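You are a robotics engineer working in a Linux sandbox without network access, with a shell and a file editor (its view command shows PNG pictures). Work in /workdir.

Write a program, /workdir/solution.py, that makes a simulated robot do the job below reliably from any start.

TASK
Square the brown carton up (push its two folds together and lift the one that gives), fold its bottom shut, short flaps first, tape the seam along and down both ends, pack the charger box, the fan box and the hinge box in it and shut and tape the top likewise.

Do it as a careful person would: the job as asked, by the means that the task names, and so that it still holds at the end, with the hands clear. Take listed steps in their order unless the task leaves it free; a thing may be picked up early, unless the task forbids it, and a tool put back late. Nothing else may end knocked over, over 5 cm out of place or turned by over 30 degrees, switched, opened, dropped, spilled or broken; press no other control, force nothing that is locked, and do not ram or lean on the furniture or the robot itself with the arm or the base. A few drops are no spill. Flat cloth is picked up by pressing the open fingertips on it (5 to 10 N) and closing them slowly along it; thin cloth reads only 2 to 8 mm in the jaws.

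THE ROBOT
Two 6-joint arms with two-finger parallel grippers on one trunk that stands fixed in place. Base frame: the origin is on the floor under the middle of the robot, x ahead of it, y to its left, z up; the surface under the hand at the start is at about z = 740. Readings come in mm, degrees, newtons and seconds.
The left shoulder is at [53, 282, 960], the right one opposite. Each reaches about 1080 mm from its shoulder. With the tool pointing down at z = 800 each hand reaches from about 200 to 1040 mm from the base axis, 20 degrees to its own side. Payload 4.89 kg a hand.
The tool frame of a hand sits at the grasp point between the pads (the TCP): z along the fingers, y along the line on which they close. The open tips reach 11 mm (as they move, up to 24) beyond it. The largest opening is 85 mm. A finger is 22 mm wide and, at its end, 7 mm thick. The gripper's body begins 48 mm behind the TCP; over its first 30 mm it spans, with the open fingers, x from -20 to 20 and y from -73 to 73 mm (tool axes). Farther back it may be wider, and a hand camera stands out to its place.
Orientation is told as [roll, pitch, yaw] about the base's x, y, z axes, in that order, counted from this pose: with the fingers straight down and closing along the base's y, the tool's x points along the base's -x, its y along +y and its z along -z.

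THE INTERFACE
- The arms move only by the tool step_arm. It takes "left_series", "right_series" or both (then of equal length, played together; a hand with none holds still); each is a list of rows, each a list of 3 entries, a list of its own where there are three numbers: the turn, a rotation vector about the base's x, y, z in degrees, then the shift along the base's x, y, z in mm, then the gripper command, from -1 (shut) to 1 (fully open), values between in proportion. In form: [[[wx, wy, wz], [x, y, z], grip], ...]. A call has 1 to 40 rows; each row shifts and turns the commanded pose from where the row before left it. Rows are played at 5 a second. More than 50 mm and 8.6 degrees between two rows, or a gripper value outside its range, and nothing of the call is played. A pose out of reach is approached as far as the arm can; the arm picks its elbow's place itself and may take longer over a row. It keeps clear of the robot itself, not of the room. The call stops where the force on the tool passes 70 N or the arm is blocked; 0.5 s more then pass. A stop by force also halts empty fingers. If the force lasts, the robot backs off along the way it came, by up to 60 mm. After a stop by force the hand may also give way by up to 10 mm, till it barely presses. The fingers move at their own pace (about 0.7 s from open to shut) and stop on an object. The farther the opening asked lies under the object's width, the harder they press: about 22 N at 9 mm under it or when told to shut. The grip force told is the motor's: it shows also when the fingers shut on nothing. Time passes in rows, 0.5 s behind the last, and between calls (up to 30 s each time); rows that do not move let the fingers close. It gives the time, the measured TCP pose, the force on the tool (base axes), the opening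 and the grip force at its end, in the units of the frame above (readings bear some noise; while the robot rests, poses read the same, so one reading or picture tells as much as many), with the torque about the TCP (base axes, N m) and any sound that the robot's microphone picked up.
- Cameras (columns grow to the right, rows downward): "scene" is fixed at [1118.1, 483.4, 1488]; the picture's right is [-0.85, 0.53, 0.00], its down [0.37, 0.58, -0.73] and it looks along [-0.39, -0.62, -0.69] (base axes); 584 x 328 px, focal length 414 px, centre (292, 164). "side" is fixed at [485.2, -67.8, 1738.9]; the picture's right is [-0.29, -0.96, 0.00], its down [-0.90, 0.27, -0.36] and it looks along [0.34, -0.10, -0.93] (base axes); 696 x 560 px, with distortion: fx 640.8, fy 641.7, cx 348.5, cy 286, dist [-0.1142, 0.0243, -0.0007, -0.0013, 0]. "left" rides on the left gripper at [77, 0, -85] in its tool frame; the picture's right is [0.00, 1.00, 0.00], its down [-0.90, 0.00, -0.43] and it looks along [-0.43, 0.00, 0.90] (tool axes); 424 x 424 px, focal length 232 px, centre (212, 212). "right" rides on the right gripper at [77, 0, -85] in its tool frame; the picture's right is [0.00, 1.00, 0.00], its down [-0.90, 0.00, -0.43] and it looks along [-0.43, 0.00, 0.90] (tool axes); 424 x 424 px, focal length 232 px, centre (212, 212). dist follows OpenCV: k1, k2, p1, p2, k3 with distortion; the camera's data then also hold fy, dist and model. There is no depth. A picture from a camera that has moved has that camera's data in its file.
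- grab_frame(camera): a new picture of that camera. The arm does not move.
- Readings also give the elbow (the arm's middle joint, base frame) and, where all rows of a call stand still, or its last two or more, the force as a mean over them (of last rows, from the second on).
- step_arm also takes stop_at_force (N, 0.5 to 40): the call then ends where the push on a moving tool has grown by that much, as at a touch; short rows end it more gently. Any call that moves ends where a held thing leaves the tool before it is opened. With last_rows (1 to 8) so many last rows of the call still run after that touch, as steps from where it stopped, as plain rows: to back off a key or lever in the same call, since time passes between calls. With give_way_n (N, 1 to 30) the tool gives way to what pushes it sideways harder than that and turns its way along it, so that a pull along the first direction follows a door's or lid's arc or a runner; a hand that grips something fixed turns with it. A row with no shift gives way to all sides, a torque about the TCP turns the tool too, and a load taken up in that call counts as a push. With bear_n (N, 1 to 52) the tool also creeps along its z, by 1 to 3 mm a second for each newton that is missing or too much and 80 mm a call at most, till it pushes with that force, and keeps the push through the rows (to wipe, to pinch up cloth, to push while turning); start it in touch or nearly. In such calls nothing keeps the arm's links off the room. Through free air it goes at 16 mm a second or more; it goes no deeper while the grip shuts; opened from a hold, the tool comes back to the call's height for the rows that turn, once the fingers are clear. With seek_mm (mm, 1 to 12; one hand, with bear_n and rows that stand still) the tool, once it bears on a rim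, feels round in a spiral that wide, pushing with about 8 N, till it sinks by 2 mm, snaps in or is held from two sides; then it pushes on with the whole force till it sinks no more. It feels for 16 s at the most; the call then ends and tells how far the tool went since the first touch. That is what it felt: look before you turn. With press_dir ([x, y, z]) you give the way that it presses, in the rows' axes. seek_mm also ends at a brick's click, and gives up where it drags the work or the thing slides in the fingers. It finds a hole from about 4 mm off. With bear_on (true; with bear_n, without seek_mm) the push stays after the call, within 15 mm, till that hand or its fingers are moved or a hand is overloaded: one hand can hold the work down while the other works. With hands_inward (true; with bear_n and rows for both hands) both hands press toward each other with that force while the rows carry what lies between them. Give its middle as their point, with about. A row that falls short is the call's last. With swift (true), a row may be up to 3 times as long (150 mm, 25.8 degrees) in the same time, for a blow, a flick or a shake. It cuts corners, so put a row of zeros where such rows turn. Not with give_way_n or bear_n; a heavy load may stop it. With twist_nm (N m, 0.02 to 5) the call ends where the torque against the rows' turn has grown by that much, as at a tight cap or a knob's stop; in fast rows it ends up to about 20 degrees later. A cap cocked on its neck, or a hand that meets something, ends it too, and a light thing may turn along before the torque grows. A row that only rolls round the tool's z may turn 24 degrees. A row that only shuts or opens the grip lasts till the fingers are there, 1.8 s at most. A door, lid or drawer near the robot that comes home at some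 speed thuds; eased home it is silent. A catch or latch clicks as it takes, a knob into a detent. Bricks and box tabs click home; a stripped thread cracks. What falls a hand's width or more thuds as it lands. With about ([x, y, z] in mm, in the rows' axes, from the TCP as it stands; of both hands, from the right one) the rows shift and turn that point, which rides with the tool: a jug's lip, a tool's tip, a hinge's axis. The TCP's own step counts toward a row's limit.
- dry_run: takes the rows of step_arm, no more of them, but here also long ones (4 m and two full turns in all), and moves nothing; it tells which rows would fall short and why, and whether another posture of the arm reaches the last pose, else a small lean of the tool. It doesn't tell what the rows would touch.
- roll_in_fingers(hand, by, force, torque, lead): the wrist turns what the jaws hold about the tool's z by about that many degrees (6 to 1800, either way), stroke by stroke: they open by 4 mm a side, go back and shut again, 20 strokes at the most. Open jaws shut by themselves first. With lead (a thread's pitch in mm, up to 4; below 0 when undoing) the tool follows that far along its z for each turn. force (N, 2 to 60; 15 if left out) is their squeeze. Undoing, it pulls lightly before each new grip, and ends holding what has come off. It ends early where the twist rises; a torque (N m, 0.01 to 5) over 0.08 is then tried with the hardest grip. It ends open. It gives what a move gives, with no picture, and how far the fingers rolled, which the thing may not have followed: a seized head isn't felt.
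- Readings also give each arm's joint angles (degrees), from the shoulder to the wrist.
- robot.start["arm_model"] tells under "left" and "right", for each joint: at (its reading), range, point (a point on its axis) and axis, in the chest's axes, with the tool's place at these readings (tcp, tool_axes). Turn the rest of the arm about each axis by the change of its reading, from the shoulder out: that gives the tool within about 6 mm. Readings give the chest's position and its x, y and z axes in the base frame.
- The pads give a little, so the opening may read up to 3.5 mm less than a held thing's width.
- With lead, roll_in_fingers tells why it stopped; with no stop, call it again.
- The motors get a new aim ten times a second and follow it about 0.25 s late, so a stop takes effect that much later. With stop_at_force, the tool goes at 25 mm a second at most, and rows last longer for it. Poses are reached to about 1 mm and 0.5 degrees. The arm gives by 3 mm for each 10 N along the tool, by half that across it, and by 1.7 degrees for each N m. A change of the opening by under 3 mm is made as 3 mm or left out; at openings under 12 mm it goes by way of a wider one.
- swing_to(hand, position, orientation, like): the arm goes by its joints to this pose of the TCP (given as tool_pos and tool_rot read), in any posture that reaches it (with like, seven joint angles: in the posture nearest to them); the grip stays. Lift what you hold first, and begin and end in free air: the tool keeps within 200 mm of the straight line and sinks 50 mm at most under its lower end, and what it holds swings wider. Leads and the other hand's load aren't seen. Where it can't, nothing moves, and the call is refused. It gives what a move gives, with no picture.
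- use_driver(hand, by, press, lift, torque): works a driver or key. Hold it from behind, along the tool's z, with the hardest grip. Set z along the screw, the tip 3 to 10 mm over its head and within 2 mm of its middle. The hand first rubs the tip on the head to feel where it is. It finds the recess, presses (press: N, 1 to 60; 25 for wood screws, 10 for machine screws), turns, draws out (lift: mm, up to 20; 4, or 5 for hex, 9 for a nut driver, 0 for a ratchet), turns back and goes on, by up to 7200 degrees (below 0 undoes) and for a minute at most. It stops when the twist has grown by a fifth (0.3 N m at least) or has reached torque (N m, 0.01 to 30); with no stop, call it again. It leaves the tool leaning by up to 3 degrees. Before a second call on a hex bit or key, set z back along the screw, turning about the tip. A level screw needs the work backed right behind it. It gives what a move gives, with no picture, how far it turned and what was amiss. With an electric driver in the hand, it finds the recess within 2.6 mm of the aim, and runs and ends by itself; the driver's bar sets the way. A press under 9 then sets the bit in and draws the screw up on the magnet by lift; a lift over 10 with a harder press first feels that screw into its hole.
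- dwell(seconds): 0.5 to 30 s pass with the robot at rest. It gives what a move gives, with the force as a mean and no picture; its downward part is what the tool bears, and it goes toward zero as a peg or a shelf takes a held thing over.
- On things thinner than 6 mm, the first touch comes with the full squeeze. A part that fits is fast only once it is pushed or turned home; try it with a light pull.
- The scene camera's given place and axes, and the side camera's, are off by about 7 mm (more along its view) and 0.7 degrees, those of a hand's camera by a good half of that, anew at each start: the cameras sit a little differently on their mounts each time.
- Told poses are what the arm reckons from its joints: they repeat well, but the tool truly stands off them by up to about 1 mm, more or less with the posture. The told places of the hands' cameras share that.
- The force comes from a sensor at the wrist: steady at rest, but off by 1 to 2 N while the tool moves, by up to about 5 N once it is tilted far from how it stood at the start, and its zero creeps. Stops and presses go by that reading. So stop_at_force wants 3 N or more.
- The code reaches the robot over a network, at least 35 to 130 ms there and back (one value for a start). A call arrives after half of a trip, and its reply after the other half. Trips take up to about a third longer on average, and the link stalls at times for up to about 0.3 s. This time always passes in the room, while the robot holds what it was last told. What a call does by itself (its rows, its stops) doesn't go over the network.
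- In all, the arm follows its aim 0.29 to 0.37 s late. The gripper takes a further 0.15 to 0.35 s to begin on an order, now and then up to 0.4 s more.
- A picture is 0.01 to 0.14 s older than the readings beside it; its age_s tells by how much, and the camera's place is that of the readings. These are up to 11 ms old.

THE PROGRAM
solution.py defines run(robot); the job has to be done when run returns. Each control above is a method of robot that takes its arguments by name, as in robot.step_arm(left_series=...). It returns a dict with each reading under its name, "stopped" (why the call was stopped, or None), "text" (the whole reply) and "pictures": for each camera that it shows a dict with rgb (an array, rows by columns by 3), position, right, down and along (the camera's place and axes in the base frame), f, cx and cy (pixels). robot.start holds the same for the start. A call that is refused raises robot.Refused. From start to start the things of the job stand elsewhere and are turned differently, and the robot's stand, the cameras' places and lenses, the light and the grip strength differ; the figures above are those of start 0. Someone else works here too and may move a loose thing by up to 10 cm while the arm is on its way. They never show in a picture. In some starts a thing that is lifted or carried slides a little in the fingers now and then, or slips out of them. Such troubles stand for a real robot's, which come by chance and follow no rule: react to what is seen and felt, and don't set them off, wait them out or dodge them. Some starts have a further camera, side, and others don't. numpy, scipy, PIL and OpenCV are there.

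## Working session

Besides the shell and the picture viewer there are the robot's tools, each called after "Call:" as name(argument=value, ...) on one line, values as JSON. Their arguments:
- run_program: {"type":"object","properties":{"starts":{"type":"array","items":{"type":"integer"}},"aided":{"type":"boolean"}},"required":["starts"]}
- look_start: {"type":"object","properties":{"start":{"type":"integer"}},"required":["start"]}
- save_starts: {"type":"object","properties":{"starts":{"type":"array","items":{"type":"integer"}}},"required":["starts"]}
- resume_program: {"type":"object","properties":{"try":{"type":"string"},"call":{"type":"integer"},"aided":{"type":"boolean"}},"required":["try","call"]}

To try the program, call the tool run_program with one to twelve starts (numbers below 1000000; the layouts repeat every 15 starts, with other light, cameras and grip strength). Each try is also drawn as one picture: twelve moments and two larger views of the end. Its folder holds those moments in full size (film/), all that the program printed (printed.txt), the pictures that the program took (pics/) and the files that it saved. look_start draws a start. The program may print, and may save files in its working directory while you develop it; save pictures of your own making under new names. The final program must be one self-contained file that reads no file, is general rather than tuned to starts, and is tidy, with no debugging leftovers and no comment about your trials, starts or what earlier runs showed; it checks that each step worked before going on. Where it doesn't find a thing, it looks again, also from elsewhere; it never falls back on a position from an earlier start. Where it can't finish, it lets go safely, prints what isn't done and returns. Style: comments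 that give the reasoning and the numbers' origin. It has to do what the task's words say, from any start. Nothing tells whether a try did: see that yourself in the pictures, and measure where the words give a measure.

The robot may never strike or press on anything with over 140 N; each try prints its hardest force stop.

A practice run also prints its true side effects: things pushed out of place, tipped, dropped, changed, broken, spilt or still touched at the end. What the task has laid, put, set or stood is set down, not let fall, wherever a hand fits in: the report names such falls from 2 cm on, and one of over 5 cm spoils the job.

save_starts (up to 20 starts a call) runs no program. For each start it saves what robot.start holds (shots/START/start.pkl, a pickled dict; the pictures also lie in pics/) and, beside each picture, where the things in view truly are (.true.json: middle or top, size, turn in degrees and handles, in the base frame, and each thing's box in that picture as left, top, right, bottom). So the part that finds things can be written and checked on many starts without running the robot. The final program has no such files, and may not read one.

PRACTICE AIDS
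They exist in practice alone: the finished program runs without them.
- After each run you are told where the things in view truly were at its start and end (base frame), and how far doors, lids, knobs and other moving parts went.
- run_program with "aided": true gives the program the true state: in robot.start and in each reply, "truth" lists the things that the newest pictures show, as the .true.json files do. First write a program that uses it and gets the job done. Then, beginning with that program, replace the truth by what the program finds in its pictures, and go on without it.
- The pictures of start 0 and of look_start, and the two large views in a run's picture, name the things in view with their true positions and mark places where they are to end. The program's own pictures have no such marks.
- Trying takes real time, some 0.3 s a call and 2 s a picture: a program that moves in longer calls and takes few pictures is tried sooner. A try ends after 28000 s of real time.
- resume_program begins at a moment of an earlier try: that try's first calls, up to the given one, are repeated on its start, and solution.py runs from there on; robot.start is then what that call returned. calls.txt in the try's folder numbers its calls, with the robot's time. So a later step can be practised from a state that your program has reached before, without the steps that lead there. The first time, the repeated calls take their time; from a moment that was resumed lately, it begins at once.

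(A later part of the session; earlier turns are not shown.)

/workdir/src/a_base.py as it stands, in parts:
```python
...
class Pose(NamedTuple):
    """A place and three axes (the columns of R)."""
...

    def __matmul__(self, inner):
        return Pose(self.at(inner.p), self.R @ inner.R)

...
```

```bash
cd /workdir && cat src/f_poses.py src/g_job.py src/z_run.py; cat dev/build.py dev/hook.py
```

```text
# ---------------------------------------------------------------- poses at the carton
# Each takes `middle`, the middle of the carton's walls with x along it (pointing to the robot's right) and y across
# it (away from the robot).

CLASP_GAP = 60.0


def clasping(hand, middle, pitch, half):
    """Two spread fingertips on an end wall, `half` from the middle, pitched about the carton's length.

    At pitch 0 they point down, below 0 away from the robot.  Leaning in by 25 degrees keeps the body of
    the gripper off the flaps.
    """
    inward = X if hand == 'left' else -X
    axes = tool_axes(tilted(tilted(-Z, -Y, pitch), inward, 25), -inward)
    return middle @ Pose.placing(vec(-11, 0, tip_length(CLASP_GAP)), -inward * half, axes)


def folding(middle, hinge, axes, angle, radius, gap=SHUT):
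    """A fingertip on the outer face of the flap at `hinge`, bent in by `angle`, at `radius` from its crease.

    Of an open hand it is the finger on the flap's side.
    """
    outward = np.sign(hinge[0]) * X if abs(hinge[0]) > LONG / 2 else np.sign(hinge[1]) * Y
    face = tilted(outward, Z, angle)
    aside, thick = (np.sign(axes[:, 1] @ outward) * (gap / 2 + 3.5), 3.5) if gap else (0, 7)
    stand_off = BOARD / 2 + 11 * abs(axes[:, 0] @ face) + thick * abs(axes[:, 1] @ face)
    tip = hinge + tilted(Z, -outward, angle) * radius + face * stand_off
    return middle @ Pose.placing(vec(0, aside, tip_length(gap)), tip, axes)


def short_flap(hand, middle, angle, radius):
    """The left hand, shut, leans well out; the right one is open, so that it comes to rest on both short flaps."""
    if hand == 'left':
        return folding(middle, vec(-HALF_LONG + BOARD / 2, -20, SHORT_HINGE), tool_axes(tilted(-Z, X, 38), -X), angle, radius)
    return folding(middle, vec(HALF_LONG - BOARD / 2, -20, SHORT_HINGE), tool_axes(-Z, -Y), angle, radius, OPEN)


def long_flap(hand, middle, angle, radius):
    """The left hand takes the far flap and the right one the near flap, each leaning away from the other."""
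    if hand == 'left':
        away = unit(Y - X)
        return folding(middle, vec(-10, HALF_WIDE - BOARD / 2, LONG_HINGE), tool_axes(tilted(-Z, -away, 45), away), angle, radius)
    return folding(middle, vec(20, -HALF_WIDE + BOARD / 2, LONG_HINGE), tool_axes(tilted(-Z, Y, 20), -Y), angle, radius)


HOLD_GAP = 66.0


def holding_down(middle):
    """The left hand with a finger on each long flap, near the left end and leaning out of the gun's way."""
    return middle @ Pose.placing(vec(11, 0, tip_length(HOLD_GAP)), vec(-70, 0, RIM), tool_axes(tilted(-Z, X, 30), -X))


def gun_in_hand(slant=45.0, ahead=33.0, up=0.0):
    """The gun's frame in the tool's: its length is `slant` off the fingers, which hold it at (ahead, 0, up)."""
    length = tilted(Z, X, slant)
    return Pose.placing(vec(ahead, 0, up), np.zeros(3), np.column_stack([length, -Y, np.cross(length, -Y)]))


def rolling(middle, held, along, height, rise):
    """The roller's middle over the seam at (along, height), with the handle `rise` degrees up from the left."""
    length, side = -tilted(-X, Z, rise), tilted(Z, X, rise)
    gun = Pose.placing(ROLLER, vec(along, 0, height), np.column_stack([length, side, np.cross(length, side)]))
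    return middle @ gun @ held.inverse()


# ---------------------------------------------------------------- the job

HIGH = 1045.0                       # at this height the fingertips clear the carton on its flaps, 994 high
PARKED = {'left': Pose(vec(600, 130, HIGH), tool_axes(-Z, -X)), 'right': Pose(vec(600, -500, HIGH), tool_axes(-Z, -X))}
SURE = {'brown': 0.8, 'red': 0.68, 'white': 0.8, 'blue': 0.6, 'yellow': 0.6}     # least agreement of a true find
TRIES = 3


class Bench:
    """What the robot knows of the bench and how it finds out."""

    def __init__(self, robot):
        self.robot, self.arms = robot, Arms(robot)
        self.lens = {}              # hand: (shift, colour cast) of its camera
        self.boxes = {}             # name: pose, of the boxes that lie on the bench
        self.carton = self.gun = self.gun_home = None
        self.stance = None          # None while the carton is flat
        self.edge = self.back = None    # x of the bench's front edge and of the leaflet that stands behind the work

    def picture(self, hand):
        return self.robot.grab_frame(camera=hand)['pictures'][hand]

    def look(self, hand, pose=None, **other):
        """A picture from the hand as it stands, or from `pose` while the other hand goes where `other` says."""
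        if pose is not None:
            self.arms.travel(**{hand: pose}, **other)
        self.arms.settle(*([hand, *other] if pose is not None else []))
        return View(self.picture(hand), *self.lens[hand])

    def rise(self, *hands):
        """Takes the hands straight up to the height at which they can travel."""
        low = {hand: Z * (HIGH - self.arms.aim[hand].p[2]) for hand in hands if self.arms.aim[hand].p[2] < HIGH - 5}
        if low:
            self.arms.shift(**low)

    def find(self, name, shape, hand, poses, view=None, **limits):
        """Searches the view at hand and then those from one pose after the other."""
        for pose in ([None] if view else []) + [pose for pose in poses if reaches(hand, pose)]:
            found, agreement = search_bench(view if pose is None else self.look(hand, pose), shape, **limits)
            if agreement > SURE[shape.colour]:
                return found
        raise Trouble(f'the {name} is not to be seen')

    def overviews(self, y):
        return [watching(vec(x, y + aside, TABLE), 520, 19) for x, aside in ((765, 0), (765, 110), (765, -90), (860, 0), (680, 0))]

    def find_flat(self, view=None):
        self.carton = self.find('flat carton', FLAT, 'right', self.overviews(-340), view, yaws=range(-140, -39, 10))

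    def find_box(self, name, view=None):
        self.boxes[name] = self.find(name, box_shape(name, BOX_SIZE[name]), 'left', self.overviews(20), view)

    def survey(self):
        """Calibrates both hand cameras and finds all the things from above."""
        poses = {'left': self.overviews(20)[0], 'right': self.overviews(-430)[0]}
        self.arms.settle(*HANDS)
        self.arms.travel(**poses)
        self.arms.settle(*HANDS)
        views = {}
        for hand in HANDS:
            picture = self.picture(hand)
            self.lens[hand] = camera_shift([picture, self.robot.start['pictures'][hand]]), View(picture).cast
            views[hand] = View(picture, *self.lens[hand])
        self.edge = step_along_x(views['right'], (545, -600), (720, -150))
        self.back = step_along_x(views['right'], (self.edge + 320, -450), (self.edge + 480, -150))
        self.find_flat(views['right'])
        self.gun = self.gun_home = self.find('tape gun', GUN, 'right', self.overviews(-560), views['right'])
        for name in BOX_SIZE:
            self.find_box(name, views['left'])

    def obstacles(self):
        """Points round everything on the bench that the carton must not be put on."""
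        points = [outline_points(pose, -BOX_SIZE[name][:2] / 2, BOX_SIZE[name][:2] / 2) for name, pose in self.boxes.items()]
        points += [outline_points(self.gun, (-56, -11), (250, 11)), outline_points(self.gun, (85, -30), (175, 80))]
        return np.vstack(points + [np.linspace((self.back, -500, TABLE), (self.back, -60, TABLE), 45)])


class Squaring(Bench):
    """From the flat carton to a square tube that lies with the bottom's flaps toward the robot."""

    def turning_spot(self):
        """Where the carton is tipped: both arms reach all through the quarter turn at x 725 to 760 and yaw -80."""
        points = self.obstacles()
        spots = [Pose.level(np.clip(self.edge + 105, 725, 760), y, -80) for y in range(-250, -331, -10)]
        return max(spots, key=lambda spot: min(20, clearance(points, spot, (-HALF_LONG, -135), (HALF_LONG, 135)),
                                               clearance(points, spot, (-165, -45), (165, 45))))

    def opening_room(self, flat, points, goal):
        """The least clearance for opening the flat carton where it lies, and how far along it the tube is to go."""
        slide = float(np.clip(flat.local(goal.p)[0] - LONG / 2, 0, 130))
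        return min(clearance(points, flat, (0, -ON_FLAPS), (LONG + WIDE, ON_FLAPS)) + 10,
                   clearance(points, flat, (-32, -20), (LONG + WIDE + 36, 20)),                 # the two fingers
                   clearance(points, flat, (slide - 45, -ON_FLAPS), (LONG, ON_FLAPS))), slide   # the overbent wall

    def opening_place(self):
        """The best pose for the flat carton that it can be slid to without pushing anything."""
        points, goal, flat = self.obstacles(), self.turning_spot(), self.carton

        def cost(place):
            room, slide = self.opening_room(place, points, goal)
            tube = place.at((slide + LONG / 2, 0, 0))
            return (8 * max(0, 12 - room) + 1.5 * abs(place.yaw + 80) + 0.5 * abs(tube[0] - goal.p[0] - 10)
                    + 0.5 * abs(tube[1] - goal.p[1]) + 0.05 * np.linalg.norm(place.p - flat.p))

        def pushes(place):
            gaps = [clearance(points, pose, (0, -ON_FLAPS), (LONG + WIDE, ON_FLAPS)) for pose in self.sliding(flat, place)]
            return max(0, min(gaps[0], 4) - min(gaps))

        places = [Pose.level(x, y, yaw) for x in np.arange(self.edge + 70, 801, 10) for y in range(-260, -19, 10)
                  for yaw in range(-92, -67, 4)]
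        best = min(sorted(places, key=cost)[:150], key=lambda place: cost(place) + 8 * pushes(place))
        return flat if cost(flat) < cost(best) + 15 else best

    @staticmethod
    def sliding(start, goal):
        """The flat carton's poses on its way, with its middle on a straight line."""
        middle = vec((LONG + WIDE) / 2, 0, 0)
        return [Pose.placing(middle, point, turn(Z, yaw))
                for point, yaw in zip(np.linspace(start.at(middle), goal.at(middle), 9), np.linspace(start.yaw, goal.yaw, 9))]

    @staticmethod
    def upright_finger(hand, flat, along, height, tilt=0.0):
        """Shut fingers with the edge of their tips that faces the carton at (along, 0, height) of the flat carton."""
        outward = -X if hand == 'left' else X
        axes = turn(Y, -tilt) @ tool_axes(tilted(-Z, Y, 15), outward)
        return flat @ Pose.placing(vec(-11, 0, tip_length(SHUT)), vec(along, 0, height), axes)

    def slide_flat(self, goal):
        """Drags the flat carton under two fingertips: their rubber holds it better than the bench does."""
        def fingers(flat, height):
            return {hand: self.upright_finger(hand, flat, along, height) for hand, along in zip(HANDS, (85, 290))}

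        arms = self.arms
        arms.gap = dict.fromkeys(HANDS, SHUT)
        arms.travel(**fingers(self.carton, 75))
        arms.move(**fingers(self.carton, 18))
        arms.move(**fingers(self.carton, 18), still=6, bear_n=6, press_dir=[0, 0, -1])
        grips = {hand: self.carton.inverse() @ arms.aim[hand] for hand in HANDS}
        arms.move(**{hand: [pose @ grips[hand] for pose in self.sliding(self.carton, goal)] for hand in HANDS},
                  step=12, swing=3, bear_n=6, press_dir=[0, 0, -1])
        arms.shift(left=60 * Z, right=60 * Z)
        self.carton = goal

    def lay_out(self):
        """Leaves the flat carton, freshly seen, where both of its folds are free and within reach."""
        for _ in range(TRIES):
            goal = self.opening_place()
            moved = goal is not self.carton
            if moved:
                self.slide_flat(goal)
            self.rise('left')
            over = watching(self.carton.at((LONG / 2 + WIDE / 2, 0, 0)), 330, 10, self.carton.yaw + 90)
            self.find_flat(self.look('right', over, left=PARKED['left']))
            if np.linalg.norm(self.carton.p - goal.p) < 10 and abs(self.carton.yaw - goal.yaw) < 4:
                return

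    def open_tube(self):
        """Pushes the folds together against a finger set on the bench, and lifts the right one as it gives."""
        arms, flat = self.arms, self.carton
        slide = self.opening_room(flat, self.obstacles(), self.turning_spot())[1]
        arms.gap = dict.fromkeys(HANDS, SHUT)
        start = {'left': self.upright_finger('left', flat, -9, 0), 'right': self.upright_finger('right', flat, LONG + WIDE + 13, 0)}
        arms.travel(**{hand: start[hand] + 70 * Z for hand in HANDS})
        arms.move(**{hand: start[hand] + 20 * Z for hand in HANDS})
        floor = {}
        for hand in HANDS:
            arms.move(**{hand: start[hand] + 7 * Z}, touch=5)
            if not arms.move(**{hand: start[hand] - 8 * Z}, step=2, touch=4) or arms.aim[hand].p[2] > start[hand].p[2] + 5.5:
                raise Trouble('a finger did not come down on the bench beside the fold')
            floor[hand] = arms.aim[hand].p[2] - start[hand].p[2]
        arms.shift(right=1.5 * Z)
        if not arms.shift(right=-45 * flat.R[:, 0], step=3, touch=8):
            raise Trouble('the flat carton is not between the fingers')
        flat = flat + -9 * flat.R[:, 0]

        # The right fold swings about the crease of the long wall that lies on the bench.  Until it is well up the
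        # finger aims inside that arc, and so presses hard enough to lift it by friction.
        def on_fold(frame, angle, squeeze=0.0):
            c, s = cos_sin(angle)
            return self.upright_finger('right', frame, LONG + WIDE * c - squeeze, floor['right'] + WIDE * s - 3.5)

        def stop(frame, tilt):
            return self.upright_finger('left', frame, 0, floor['left'] + 22 * cos_sin(tilt)[1], tilt)

        arms.move(right=self.upright_finger('right', flat, LONG + WIDE - 25, floor['right'] + 13.5), step=2)
        course = [(flat + share * slide * flat.R[:, 0], angle, squeeze, tilt) for angle, squeeze, tilt, share in
                  ((15, 16, 0, 0), (25, 9, 0, 0), (40, 4, 0, 0), (55, 1, 5, 0.3), (70, 0, 12, 0.7), (80, 0, 18, 1))]
        arms.move(left=[stop(frame, tilt) for frame, _, _, tilt in course],
                  right=[on_fold(frame, angle, squeeze) for frame, angle, squeeze, _ in course], step=10, swing=4)
        flat = course[-1][0]
        arms.move(right=[on_fold(flat, angle) for angle in (65, 50, 35, 25)] + [on_fold(flat, 15, -2)], step=20)
        along = flat.R[:, 0]
        arms.move(left=[arms.aim['left'] + (20 * Z - 8 * along), arms.aim['left'] + (150 * Z - 18 * along)],
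                  right=[arms.aim['right'], arms.aim['right'] + (30 * Z + 25 * along)])
        self.carton = flat + LONG / 2 * along
        self.overbend(flat)

    def overbend(self, flat):
        """A crease keeps 0.6 of its deepest bend, so the walls go over to their stop at 135 degrees to stay square.

        Meanwhile the left hand, in the mouth of the tube, pins the lowest flap to the bench.
        """
        arms, across = self.arms, flat.R[:, 1]
        arms.gap['left'] = 40
        axes = tool_axes(tilted(-Z, Y, 45), -Y)
        pin = flat @ Pose.placing(vec(11, 0, tip_length(40)), vec(130, -112, BOARD), axes)
        arms.travel(left=pin + (150 * Z - 70 * across))
        arms.move(left=[pin + (20 * Z - 40 * across), pin + 7 * Z])
        if not arms.move(left=pin + -8 * Z, step=2, touch=6) or arms.aim['left'].p[2] > pin.p[2] + 5:
            raise Trouble('the tube has not opened')
        arms.shift(left=-4 * Z)

        def on_wall(angle):
            c, s = cos_sin(angle)
            radius, face = np.interp(angle, (75, 110), (146, 130)), BOARD * (angle > 75)
            return self.upright_finger('right', flat, LONG + radius * c + face * s, radius * s - face * c + 2.5)

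        arms.move(right=[on_wall(angle) for angle in range(15, 126, 10)], step=20)
        arms.move(right=[on_wall(angle) for angle in (130, 135, 140)], step=2, touch=4)
        arms.note(self.robot.dwell(seconds=10))
        arms.move(right=[on_wall(angle) for angle in range(125, 64, -10)], step=20)
        arms.move(left=[arms.aim['left'] + 10 * Z, arms.aim['left'] + (40 * Z - 70 * across)],
                  right=[arms.aim['right'] + 25 * flat.R[:, 0], arms.aim['right'] + (60 * Z + 40 * flat.R[:, 0])])

    def see_carton(self, *stances):
        """Looks at the carton from above and takes the stance that agrees best; gives the skew."""
        self.rise(*HANDS)
        for distance, slant in ((340, 12), (450, 20), (450, 5)):
            over = watching(self.carton.p + stances[0].depth * Z, distance, slant)
            view = self.look('right', over, left=PARKED['left'])
            fits = [(*fit_carton(view, stance, self.carton), stance) for stance in stances]
            pose, skew, agreement, stance = max(fits, key=lambda fit: fit[2])
            if agreement > SURE['brown']:
                self.carton, self.stance = pose, stance
                return skew
        raise Trouble('the carton is not as it should be')

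    def square_up(self):
        self.lay_out()
        self.open_tube()
        skew = self.see_carton(Stance(False, (False, False)))
        if abs(skew) > 16:
            raise Trouble('the tube is not square')


class Turning(Squaring):
    """Tips and carries the carton between both hands, which press on its end walls."""

    def middle(self):
        return self.carton + self.stance.depth * Z

    def clasp_move(self, course, **options):
        """Moves both hands through (middle, pitch, half) triples."""
        return self.arms.move(**{hand: [clasping(hand, *point) for point in course] for hand in HANDS}, **options)

    def come_to_clasp(self, pitch):
        middle = self.middle()
        self.arms.gap = dict.fromkeys(HANDS, CLASP_GAP)
        self.arms.travel(**{hand: clasping(hand, middle + (HIGH - middle.p[2] - 25) * Z, -20, 165) for hand in HANDS})
        self.clasp_move([(middle + 70 * Z, (pitch - 20) / 2, 160), (middle + 15 * Z, pitch, 140), (middle, pitch, 128)])

    def clasp(self, pitch):
        """Closes in till the walls are pressed with 7 to 12 N, some ten times the empty carton's weight."""
        middle, arms = self.middle(), self.arms
        self.clasp_move([(middle, pitch, 126)])
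        arms.settle(*HANDS)
        before = arms.force('right') - arms.force('left')
        for half in HALF_LONG - vec(3.5, 5, 6.5, 8):
            self.clasp_move([(middle, pitch, half)], step=6, still=2)
            if (arms.force('right') - arms.force('left') - before) @ middle.R[:, 0] / 2 > 7:
                return half
        raise Trouble('the carton is not between the hands')

    def set_down(self, goal, pitch, half):
        """Lowers the carton from 8 mm up till it touches, and loosens the hands."""
        self.carton = goal
        self.clasp_move([(self.middle() + -6 * Z, pitch, half)], step=2, touch=5)
        height = np.mean([self.arms.aim[hand].p[2] - clasping(hand, self.middle(), pitch, half).p[2] for hand in HANDS])
        self.clasp_move([(self.middle() + height * Z, pitch, 126)], step=6)

    def tip(self):
        """A quarter turn, the upper side away from the robot.  The arms allow pitches from -60 to 30."""
        half, start, goal, tipped = self.clasp(-60), self.carton, self.turning_spot(), self.stance.tipped()
        course = []
        for share in np.linspace(0, 1, 16):
            c, s = cos_sin(90 * share)
            height = TABLE + self.stance.depth * c + tipped.depth * s + 8       # its lowest edge stays 8 mm up
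            course.append((Pose.level(*(start.p + (goal.p - start.p) * share)[:2],
                                      start.yaw + (goal.yaw - start.yaw) * share, height), 90 * share - 60, half))
        self.clasp_move(course, step=20, swing=6.5)
        self.stance = tipped
        self.set_down(goal, 30, half)

    def carry(self, goal, lift):
        half, depth = self.clasp(-20), self.stance.depth
        course = [(Pose.level(*place), -20, half) for place in
                  np.linspace((*self.carton.p[:2], self.carton.yaw, TABLE + depth + lift), (*goal.p[:2], goal.yaw, TABLE + depth + lift), 8)]
        self.clasp_move(course + [(goal + (depth + 8) * Z, -20, half)], step=20, swing=6)
        self.set_down(goal, -20, half)

    def leave_clasp(self):
        middle = self.middle()
        self.clasp_move([(middle + 20 * Z, -20, 150), (middle + (HIGH - middle.p[2] - 25) * Z, -20, 165)])

    def working_spot(self):
        """Where the flaps are folded and taped.  The seam runs aslant, so that the gun gets down both ends."""
        points, near = self.obstacles(), max(715, self.edge + 115)
        spots = [Pose.level(x, y, yaw) for x in np.arange(near, 786, 10) for y in range(-220, -281, -10) for yaw in (-38, -42, -46)]
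        return max(spots, key=lambda spot: 6 * min(20, clearance(points, spot, (-HALF_LONG, -HALF_WIDE), (HALF_LONG, HALF_WIDE)))
                   - 0.5 * (spot.p[0] - near) - 0.5 * abs(spot.p[1] + 230) - abs(spot.yaw + 42))

    def stand_bottom_up(self):
        self.come_to_clasp(-60)
        self.tip()
        self.carry(self.working_spot(), 45)
        self.leave_clasp()
        self.see_carton(self.stance)


class Job(Turning):
    def steps(self):
        return [('the things are not found', self.survey), ('the carton is not squared up', self.square_up),
                ('the bottom is not folded shut', self.stand_bottom_up)]
#!/usr/bin/env python3
"""build.py [--state runs/X/state_N.pkl] [--last N] [--trace] [--final] [extra.py]"""
import sys,glob,base64,re,pickle,py_compile
a=sys.argv[1:]; opt=lambda k,d=None:a[a.index(k)+1] if k in a else d
s=''.join(open(f).read() for f in sorted(glob.glob('/workdir/src/*.py')))
if '--final' not in a:
    s+=open('/workdir/dev/hook.py').read(); st=opt('--state')
    s+=f"STATE={base64.b64encode(open(st,'rb').read()) if st else None!r}\nFIRST={int(opt('--first',(re.findall(r'state_([0-9]+)',st) or [0])[0])) if st else 0}\nLAST={opt('--last',99)}\nTRACE={'--trace' in a}\n"
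    if st: print('resume at call',pickle.load(open(st,'rb'))['n'])
    for f in a:
        if f.endswith('.py'): s+=open(f).read()
open('/workdir/solution.py','w').write(s); py_compile.compile('/workdir/solution.py',doraise=True); print('built',s.count('\n'),'lines')


# ======== development harness (not part of the final program)
import pickle, base64, json, os, traceback
np.set_printoptions(precision=1, suppress=True, linewidth=200)
class Tap:
    def __init__(s, robot, n0): s.r=robot; s.all={}; s.n=n0; s.truth={}; s.t=robot.start.get('t',0); s.start=robot.start; s.Refused=robot.Refused
    def __getattr__(s, name):
        f=getattr(s.r,name)
        def call(**k):
            s.n+=1; o=f(**k); s.t=o.get('t',s.t)
            if name=='grab_frame':
                s.truth={t['name']:t for t in o.get('truth') or []}; s.all.update(s.truth); s.pic=o['pictures'][k['camera']]
            for l in o.get('text','').split('\n'):
                if l and not l.startswith(('t:','left_','right_','chest','stops so','left joints','right joints','stopped','truth','taken')) and len(l)<250: print(f'   #{s.n} >>',l)
            if o.get('stopped') and 'as was asked' not in o['stopped']: print(f'   #{s.n} STOP',o['stopped'])
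            if name=='step_arm' and TRACE: print(f"   #{s.n} t{s.t:.0f}",*[f"{h[0]}{vec(*o[h+'_tool_pos'])} F{vec(*o[h+'_ft_force'])} g{o[h+'_finger_gap']:.0f}" for h in HANDS if h+'_series' in k],'T' if o['stopped'] else '')
            return o
        return call
TRACE=False
def P(p): return 'None' if p is None else f'({p.p[0]:.0f},{p.p[1]:.0f},{p.yaw:.1f})'
def peek(job,tag='',cams=('scene',)):
    r=job.robot; T={}
    for c in cams:
        try: r.grab_frame(camera=c); T.update(r.truth)
        except r.Refused: pass
    s=''; t=T.get('brown carton')
    if t: s+=f"c{t['centre']} yaw{t['yaw']} tilt{t['tilt']} "
    for n,t in sorted(T.items()):
        if n.startswith('brown carton ') and 'now' in t: s+=''.join(w[0] if w!='back' else 'k' for w in n.split()[2:])+f"={t['now']:.0f} "
    print(f'  <{tag}> #{r.n} t{r.t:.0f}',s)
    return T
def spy(name,show):
    f=globals()[name]
    def g(*a,**k):
        out=f(*a,**k); print(f'   #{ROBOT.n} {name}',show(a,out)); return out
    globals()[name]=g
def truth_middle():
    T=ROBOT.truth; f,k=T.get('brown carton'),T.get('brown carton back wall')
    return f"true {(vec(*f['centre'])+vec(*k['centre']))/2} yaw {f['yaw']} k{k.get('now')}" if f and k else f"true front {f['centre']} {f['yaw']}" if f else ''
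spy('search_bench',lambda a,o:f'{a[1].colour} {P(o[0])} q{o[1]:.2f}')
spy('fit_carton',lambda a,o:f'{a[1]} {P(o[0])} skew{o[1]:.1f} q{o[2]:.2f} {truth_middle()}')
def save(job,name):
    d={k:v for k,v in job.__dict__.items() if k not in('robot','arms')}
    def plain(v):
        if isinstance(v,Pose): return ('Pose',v.p,v.R)
        if isinstance(v,Stance): return ('Stance',v.standing,v.shut)
        return {k:plain(x) for k,x in v.items()} if isinstance(v,dict) else v
    pickle.dump(plain(dict(job=d,gap=job.arms.gap,aim=job.arms.aim,n=job.robot.n)),open(f'state_{name}.pkl','wb'))
    print(f'== {name} #{job.robot.n} t{job.robot.t:.0f} carton {P(job.carton)}')
def restore(job,d):
    def rich(v):
        if isinstance(v,tuple) and isinstance(v[0],str): return globals()[v[0]](*v[1:])
        return {k:rich(x) for k,x in v.items()} if isinstance(v,dict) else v
    d=rich(d); job.__dict__.update(d['job']); job.arms.gap=d['gap']; job.arms.aim=d['aim']; job.robot.n=d['n']
def run(robot):
    global ROBOT
    ROBOT=Tap(robot,0); job=Job(ROBOT); steps=job.steps(); first=0
    if STATE: restore(job,pickle.loads(base64.b64decode(STATE))); first=FIRST
    try:
        if 'experiment' in globals(): return experiment(job)
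        for i,(what,step) in list(enumerate(steps))[first:LAST]:
            step(); save(job,str(i+1))
    except (Trouble,robot.Refused) as e:
        print('FAILED',type(e).__name__,e,f'#{ROBOT.n} t{ROBOT.t:.0f}',' < '.join(f'{f.name}:{f.lineno}' for f in traceback.extract_tb(e.__traceback__)[::-1][:5]))
```

```bash
cd /workdir && python3 - <<'E'
import re
s=open('src/a_base.py').read()
s=s.replace('''    def __matmul__(self, inner):''','''    def __sub__(self, shift):
        return Pose(self.p - shift, self.R)

    def __matmul__(self, inner):''')
open('src/a_base.py','w').write(s)
s=open('src/g_job.py').read()
s=s.replace('+ -','- ')
open('src/g_job.py','w').write(s)
E
grep -n " - [0-9] \* Z\| - 9 \*" src/g_job.py; python3 dev/build.py --trace
```

```text
170:            if not arms.move(**{hand: start[hand] - 8 * Z}, step=2, touch=4) or arms.aim[hand].p[2] > start[hand].p[2] + 5.5:
176:        flat = flat - 9 * flat.R[:, 0]
211:        if not arms.move(left=pin - 8 * Z, step=2, touch=6) or arms.aim['left'].p[2] > pin.p[2] + 5:
279:        self.clasp_move([(self.middle() - 6 * Z, pitch, half)], step=2, touch=5)
built 1029 lines
```

Call:
run_program(starts=[3], aided=true)

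```text
start 3: the program ran to its end; ended at 133 s after 58 calls; force stops 0; side effects: none; picture: runs/035_start3/film.png
truly, at the start (base frame, mm): brown carton middle [808.0, -178.0, 742.0], turned -115.0 degrees; charger box middle [686.0, 28.0, 758.0], turned -158.0 degrees; brown carton inside top [767.0, -159.0, 818.0], turned -115.0 degrees; fan box middle [855.0, 14.0, 752.0], turned -34.0 degrees; hinge box middle [1001.0, 53.0, 753.0], turned 27.0 degrees; brown carton back bottom flap middle [665.0, -277.0, 751.0], turned to 0.0 degrees (shut 90.0, open 0.0); brown carton back wall middle [745.0, -314.0, 751.0], turned to 178.0 degrees (shut 90.0, open 0.0); brown carton back top flap middle [826.0, -351.0, 751.0], turned to 0.0 degrees (shut 90.0, open 0.0); brown carton front bottom flap middle [727.0, -141.0, 742.0], turned to 0.0 degrees (shut 90.0, open 0.0); brown carton left bottom flap middle [745.0, -110.0, 748.0], turned to 0.0 degrees (shut 90.0, open 0.0); brown carton left wall middle [822.0, -146.0, 748.0], turned to 2.0 degrees (shut 90.0, open 0.0); green plug middle [836.0, 160.0, 746.0], turned 1.0 degrees; brown carton front top flap middle [889.0, -215.0, 742.0], turned to 0.0 degrees (shut 90.0, open 0.0); white plug middle [866.0, 184.0, 746.0], turned 1.0 degrees; brown carton left top flap middle [900.0, -181.0, 748.0], turned to 0.0 degrees (shut 90.0, open 0.0)
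truly, at the end (base frame, mm): brown carton middle [666.0, -288.0, 866.0], turned -42.0 degrees; charger box middle [686.0, 28.0, 758.0], turned -158.0 degrees; brown carton inside top [718.0, -231.0, 911.0], turned -42.0 degrees; fan box middle [855.0, 14.0, 752.0], turned -34.0 degrees; hinge box middle [1001.0, 53.0, 753.0], turned 27.0 degrees; brown carton back bottom flap middle [769.0, -174.0, 955.0], turned to 0.0 degrees (shut 90.0, open 0.0); brown carton front bottom flap middle [666.0, -288.0, 955.0], turned to 0.1 degrees (shut 90.0, open 0.0); brown carton right bottom flap middle [800.0, -306.0, 951.0], turned to -0.0 degrees (shut 90.0, open 0.0); brown carton left bottom flap middle [635.0, -156.0, 951.0], turned to 0.7 degrees (shut 90.0, open 0.0); brown carton back wall middle [769.0, -174.0, 866.0], turned to 89.9 degrees (shut 90.0, open 0.0); brown carton right wall middle [800.0, -306.0, 866.0], turned to 90.1 degrees (shut 90.0, open 0.0); brown carton left wall middle [635.0, -156.0, 866.0], turned to 90.1 degrees (shut 90.0, open 0.0); brown carton back top flap middle [769.0, -174.0, 778.0], turned to 0.2 degrees (shut 90.0, open 0.0); brown carton front top flap middle [666.0, -288.0, 778.0], turned to 0.1 degrees (shut 90.0, open 0.0); brown carton right top flap middle [800.0, -306.0, 782.0], turned to -0.0 degrees (shut 90.0, open 0.0); brown carton left top flap middle [635.0, -156.0, 782.0], turned to -0.0 degrees (shut 90.0, open 0.0)
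truly, parts that move: brown carton back bottom flap turns from 90 (shut) to 0 (open) degrees: 0 at the start, 0 to 0 on the way, 0 at the end; brown carton back wall turns from 90 (shut) to 0 (open) degrees: 178 at the start, 45 to 178 on the way, 89.9 at the end; brown carton back top flap turns from 90 (shut) to 0 (open) degrees: 0 at the start, 0 to 0.2 on the way, 0.2 at the end; brown carton front bottom flap turns from 90 (shut) to 0 (open) degrees: 0 at the start, 0 to 0.1 on the way, 0.1 at the end; brown carton left bottom flap turns from 90 (shut) to 0 (open) degrees: 0 at the start, 0 to 0.7 on the way, 0.7 at the end; brown carton left wall turns from 90 (shut) to 0 (open) degrees: 2 at the start, 2 to 135 on the way, 90.1 at the end; brown carton front top flap turns from 90 (shut) to 0 (open) degrees: 0 at the start, 0 to 0.1 on the way, 0.1 at the end; brown carton left top flap turns from 90 (shut) to 0 (open) degrees: 0 at the start, 0 to 0 on the way, -0 at the end
  767.7] F[-0.1 -1.2  0.6] g40 T
   #30 t63 l[ 620.4 -278.7  767.4] F[-0.5  0.1  6. ] g40 
   #31 t69 r[ 737.9 -288.6  874. ] F[ 0.7 -2.5  0.1] g0 
   #32 t72 r[ 735.  -271.4  861.2] F[ 0.1 -1.9  1.6] g0 T
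   #34 t86 r[ 760.3 -420.2  897.5] F[-0.1 -0.7  0.2] g0 
   #35 t88 l[ 552.1 -290.5  807.1] F[ 0.1 -1.  -1.3] g40 r[ 767.3 -460.   956.8] F[ 0.  -0.9 -0.2] g0 
   #36 t89 l[ 551.7 -290.3 1044.5] F[-0.4 -1.2 -1. ] g40 r[ 767.6 -459.9 1044. ] F[-0.1 -1.   0.2] g0 
   #37 t94 l[ 599.7  130.7 1045.1] F[-0.7 -1.  -0.1] g40 r[ 747.3 -238.2 1069. ] F[-0.4 -1.1  0.1] g0 
   #39 fit_carton Stance(standing=False, shut=(False, False)) (734,-239,-79.2) skew2.0 q0.95 true [ 733.5 -237.   818.5] yaw -80.0 k87.8
== 2 #39 t95 carton (734,-239,-79.2)
   #40 t100 l[ 694.6  -60.  1031.4] F[-0.8  0.   0.1] g60 r[ 764.3 -421.2 1031.3] F[ 1.3 -1.8 -1.4] g60 
   #41 t102 l[695.7 -97.1 824.7] F[-0.3 -1.1 -0.5] g60 r[ 751.4 -385.1  825. ] F[ 2.3 -4.  -2.7] g60 
   #42 t103 l[695.8 -99.4 824.6] F[-0.5 -0.8 -0.3] g60 r[ 751.5 -383.4  825. ] F[ 2.1 -3.7 -2.6] g60 
   #44 t105 l[ 699.5 -112.6  824.2] F[-1.8  7.2  1.3] g60 r[ 746.9 -370.1  824.3] F[  3.4 -11.3  -3.9] g60 
   #45 t109 l[ 709.4 -119.5  885.1] F[-1.8  8.8 -0.7] g60 r[ 753.6 -377.7  886.1] F[  2.2 -10.2  -2.4] g61 
   #46 t111 l[ 709.2 -119.9  879.4] F[-0.7  1.4 -0.5] g60 r[ 754.1 -378.5  879.7] F[ 1.8 -2.8 -2.3] g60 T
   #47 t112 l[ 705.7 -106.7  880.3] F[-0.2  0.  -0.1] g60 r[ 755.7 -390.8  879.3] F[ 0.6 -1.2 -0.9] g60 
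   #48 t114 l[ 695.8 -108.6  880. ] F[-1.2 -0.6 -0.3] g60 r[ 745.5 -392.   879.2] F[ 2.1 -1.9 -1.4] g60 
   #50 t117 l[ 698.7 -122.7  878.9] F[-2.6  9.4  0.9] g60 r[ 743.3 -380.5  879. ] F[  3.3 -11.4  -1. ] g61 
   #51 t120 l[ 616.4 -146.8  885.8] F[-7.2  5.2 -0.1] g60 r[ 810.3 -321.4  887.7] F[ 8.6 -8.4 -1.7] g60 
   #52 t122 l[ 616.8 -147.1  878.5] F[-2.6  0.1  0.7] g60 r[ 811.6 -321.8  879.3] F[ 3.5 -3.3 -2.9] g60 T
   #53 t124 l[ 607.7 -138.1  879.1] F[-0.5 -2.  -0.1] g60 r[ 819.7 -329.6  878.6] F[ 1.4 -1.7 -1.6] g60 
   #54 t125 l[ 578.7 -111.7 1031.5] F[-0.6 -0.9 -0.9] g60 r[ 848.3 -355.9 1030.9] F[ 1.3 -2.4 -2. ] g60 
   #55 t126 l[ 578.4 -111.6 1044.2] F[-0.4 -1.2 -1.1] g60 r[ 848.4 -355.9 1044.4] F[ 1.3 -1.9 -1.9] g60 
   #56 t132 l[ 602.1  128.  1044.7] F[-1.3 -0.8 -0.8] g60 r[ 725.9 -231.2 1118.9] F[-0.6 -1.   0.5] g60 
   #58 fit_carton Stance(standing=True, shut=(False, False)) (720,-232,-41.6) skew0.7 q0.81 true [ 717.5 -231.   866. ] yaw -42.0 k89.9
== 3 #58 t133 carton (720,-232,-41.6)
```

View /workdir/runs/035_start3/film.png

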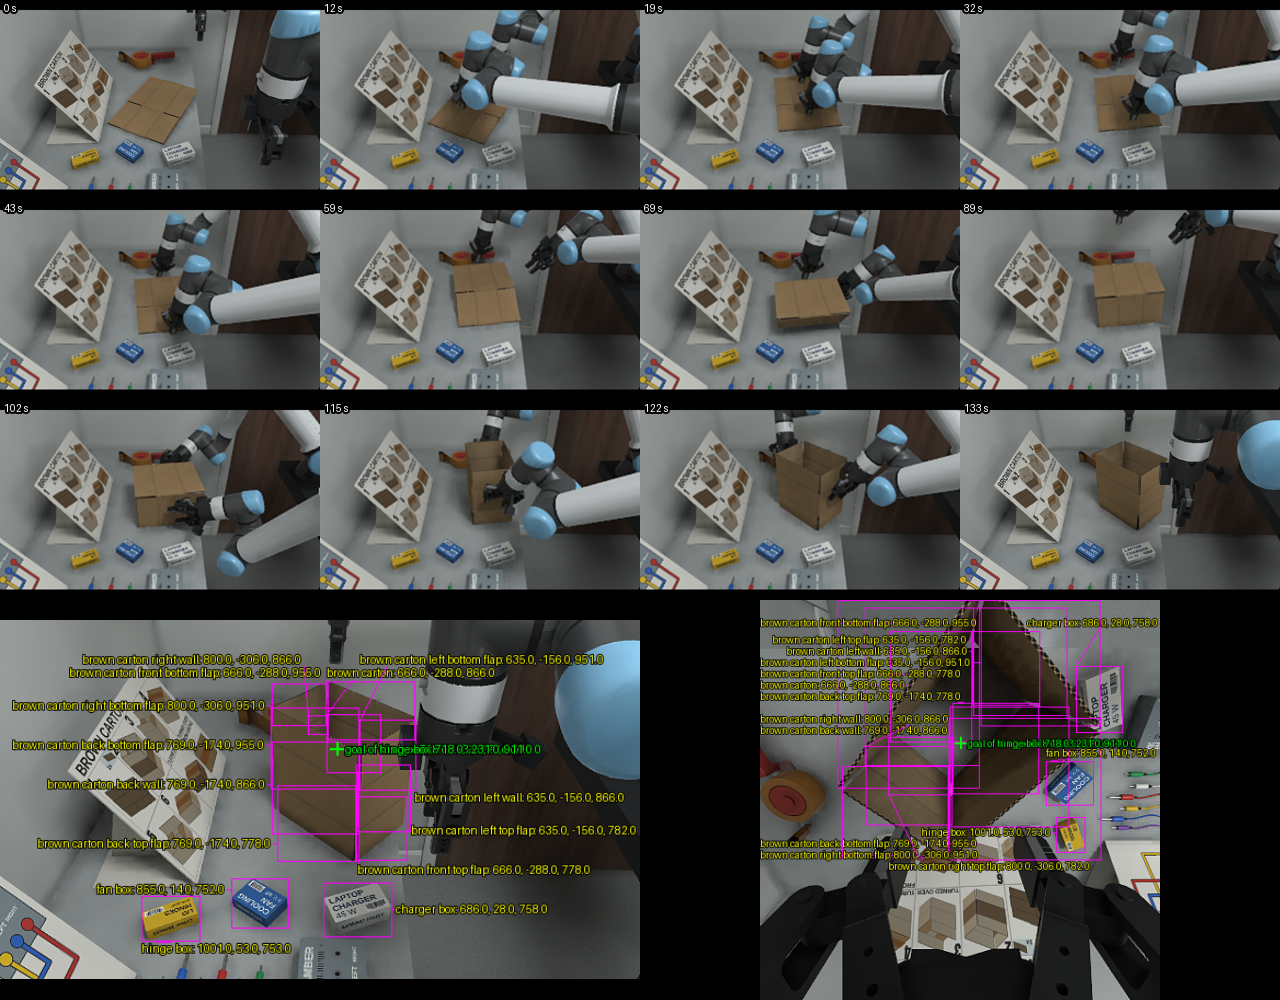

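```bash
cd /workdir; cat runs/035_start3/printed.txt | head -40; ls runs/035_start3 runs/035_start3/pics | head -40
```

```text
   #2 t3 l[ 687.1   19.5 1162.3] F[-0.7  0.  -0.4] g85 r[ 686.7 -429.8 1162.3] F[-0.3 -0.4  0.2] g85 
   #5 search_bench brown (853,-78,-114.5) q0.96
   #5 search_bench red (756,-655,13.7) q0.91
   #5 search_bench white (686,31,22.4) q0.97
   #5 search_bench blue (855,17,146.9) q0.85
   #5 search_bench yellow (1004,56,25.3) q0.77
== 1 #5 t4 carton (853,-78,-114.5)
   #6 t12 l[ 818.4 -143.1  837.3] F[-1.3 -0.1 -0.2] g0 r[ 723.7 -349.5  837.4] F[ 0.1 -0.6  0.7] g0 
   #7 t13 l[ 818.3 -142.9  780.9] F[-0.6 -0.9  0.3] g0 r[ 723.6 -349.5  780. ] F[-0.8  0.2  0.5] g0 
   #8 t15 l[ 818.3 -142.6  774.2] F[-1.9  0.   6.8] g0 r[ 723.5 -349.6  775.6] F[-1.3 -1.3  7.1] g0 
   #9 t19 l[ 719.5 -182.9  774.1] F[1.3 0.8 5.9] g0 r[ 757.8 -407.2  775.6] F[-0.3  0.6  6.2] g0 
   #10 t20 l[ 718.4 -183.4  830. ] F[-0.8 -0.9 -1.4] g0 r[ 757.7 -408.2  832.7] F[ 0.2 -0.9 -0.1] g0 
   #11 t22 l[ 718.2 -183.4 1041.8] F[-1.2 -0.9 -1.2] g0 
   #12 t26 l[ 598.5  130.4 1042.1] F[-0.7  0.2 -0.2] g0 r[ 765.  -289.   979.9] F[ 0.1 -0.8  0.3] g0 
   #14 search_bench brown (713,-107,-80.3) q0.96
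   #15 t32 l[703.8 -87.5 831.7] F[-0.5 -0.3 -0.2] g0 r[ 773.  -496.4  833. ] F[ 0.3 -0.3  0.6] g0 
   #16 t34 l[704.1 -87.6 782.3] F[-0.8 -0.5  0.1] g0 r[ 773.2 -495.5  783.5] F[ 0.5 -1.3  0.1] g0 
   #17 t35 l[704.2 -87.3 769.4] F[-0.9 -0.6  0.4] g0 
   #18 t36 l[704.3 -87.4 764.7] F[-0.7 -1.   1.1] g0 T
   #19 t38 r[ 773.3 -496.2  769.8] F[-0.1 -0.2  0.4] g0 
   #20 t39 r[ 773.1 -496.3  763.4] F[ 0.  -0.9  0.8] g0 T
   #21 t40 r[ 773.  -496.3  764.5] F[-0.3 -0.9  0.5] g0 
   #22 t43 r[ 769.4 -470.8  765.7] F[-0.1 -1.   0. ] g0 T
   #23 t46 r[ 767.8 -460.9  778.1] F[  4.6 -28.7   1.4] g0 
   #24 t51 l[ 707.8 -114.4  766.8] F[-1.5  1.8  0.1] g0 r[ 754.8 -385.9  906.6] F[-0.7 -3.3  1.5] g0 
   #25 t53 r[ 774.4 -504.6  797.9] F[ 0.2 -0.4  0.7] g0 
   #26 t55 l[705.4 -96.9 916.7] F[-0.8 -0.7 -0.6] g0 r[ 778.9 -529.3  827.8] F[-0.4 -0.7  0. ] g0 
   #27 t59 l[ 551.3 -290.2  916.3] F[-0.4 -1.9 -0.3] g40 
   #28 t60 l[ 620.6 -278.7  773.6] F[-0.4 -1.1  0.2] g40 
   #29 t62 l[ 620.4 -278.7  767.7] F[-0.1 -1.2  0.6] g40 T
   #30 t63 l[ 620.4 -278.7  767.4] F[-0.5  0.1  6. ] g40 
   #31 t69 r[ 737.9 -288.6  874. ] F[ 0.7 -2.5  0.1] g0 
   #32 t72 r[ 735.  -271.4  861.2] F[ 0.1 -1.9  1.6] g0 T
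   #34 t86 r[ 760.3 -420.2  897.5] F[-0.1 -0.7  0.2] g0 
   #35 t88 l[ 552.1 -290.5  807.1] F[ 0.1 -1.  -1.3] g40 r[ 767.3 -460.   956.8] F[ 0.  -0.9 -0.2] g0 
   #36 t89 l[ 551.7 -290.3 1044.5] F[-0.4 -1.2 -1. ] g40 r[ 767.6 -459.9 1044. ] F[-0.1 -1.   0.2] g0 
   #37 t94 l[ 599.7  130.7 1045.1] F[-0.7 -1.  -0.1] g40 r[ 747.3 -238.2 1069. ] F[-0.4 -1.1  0.1] g0 
   #39 fit_carton Stance(standing=False, shut=(False, False)) (734,-239,-79.2) skew2.0 q0.95 true [ 733.5 -237.   818.5] yaw -80.0 k87.8
== 2 #39 t95 carton (734,-239,-79.2)
   #40 t100 l[ 694.6  -60.  1031.4] F[-0.8  0.   0.1] g60 r[ 764.3 -421.2 1031.3] F[ 1.3 -1.8 -1.4] g60 
runs/035_start3:
calls.txt
film
film.png
pics
printed.txt
solution.py
state_1.pkl
state_2.pkl
state_3.pkl

runs/035_start3/pics:
000_left.json
000_left.png
000_right.json
000_right.png
000_scene.json
000_scene.png
000_side.json
000_side.png
004_left.json
004_left.png
005_right.json
005_right.png
018_right.json
018_right.png
052_right.json
052_right.png
076_right.json
076_right.png
```

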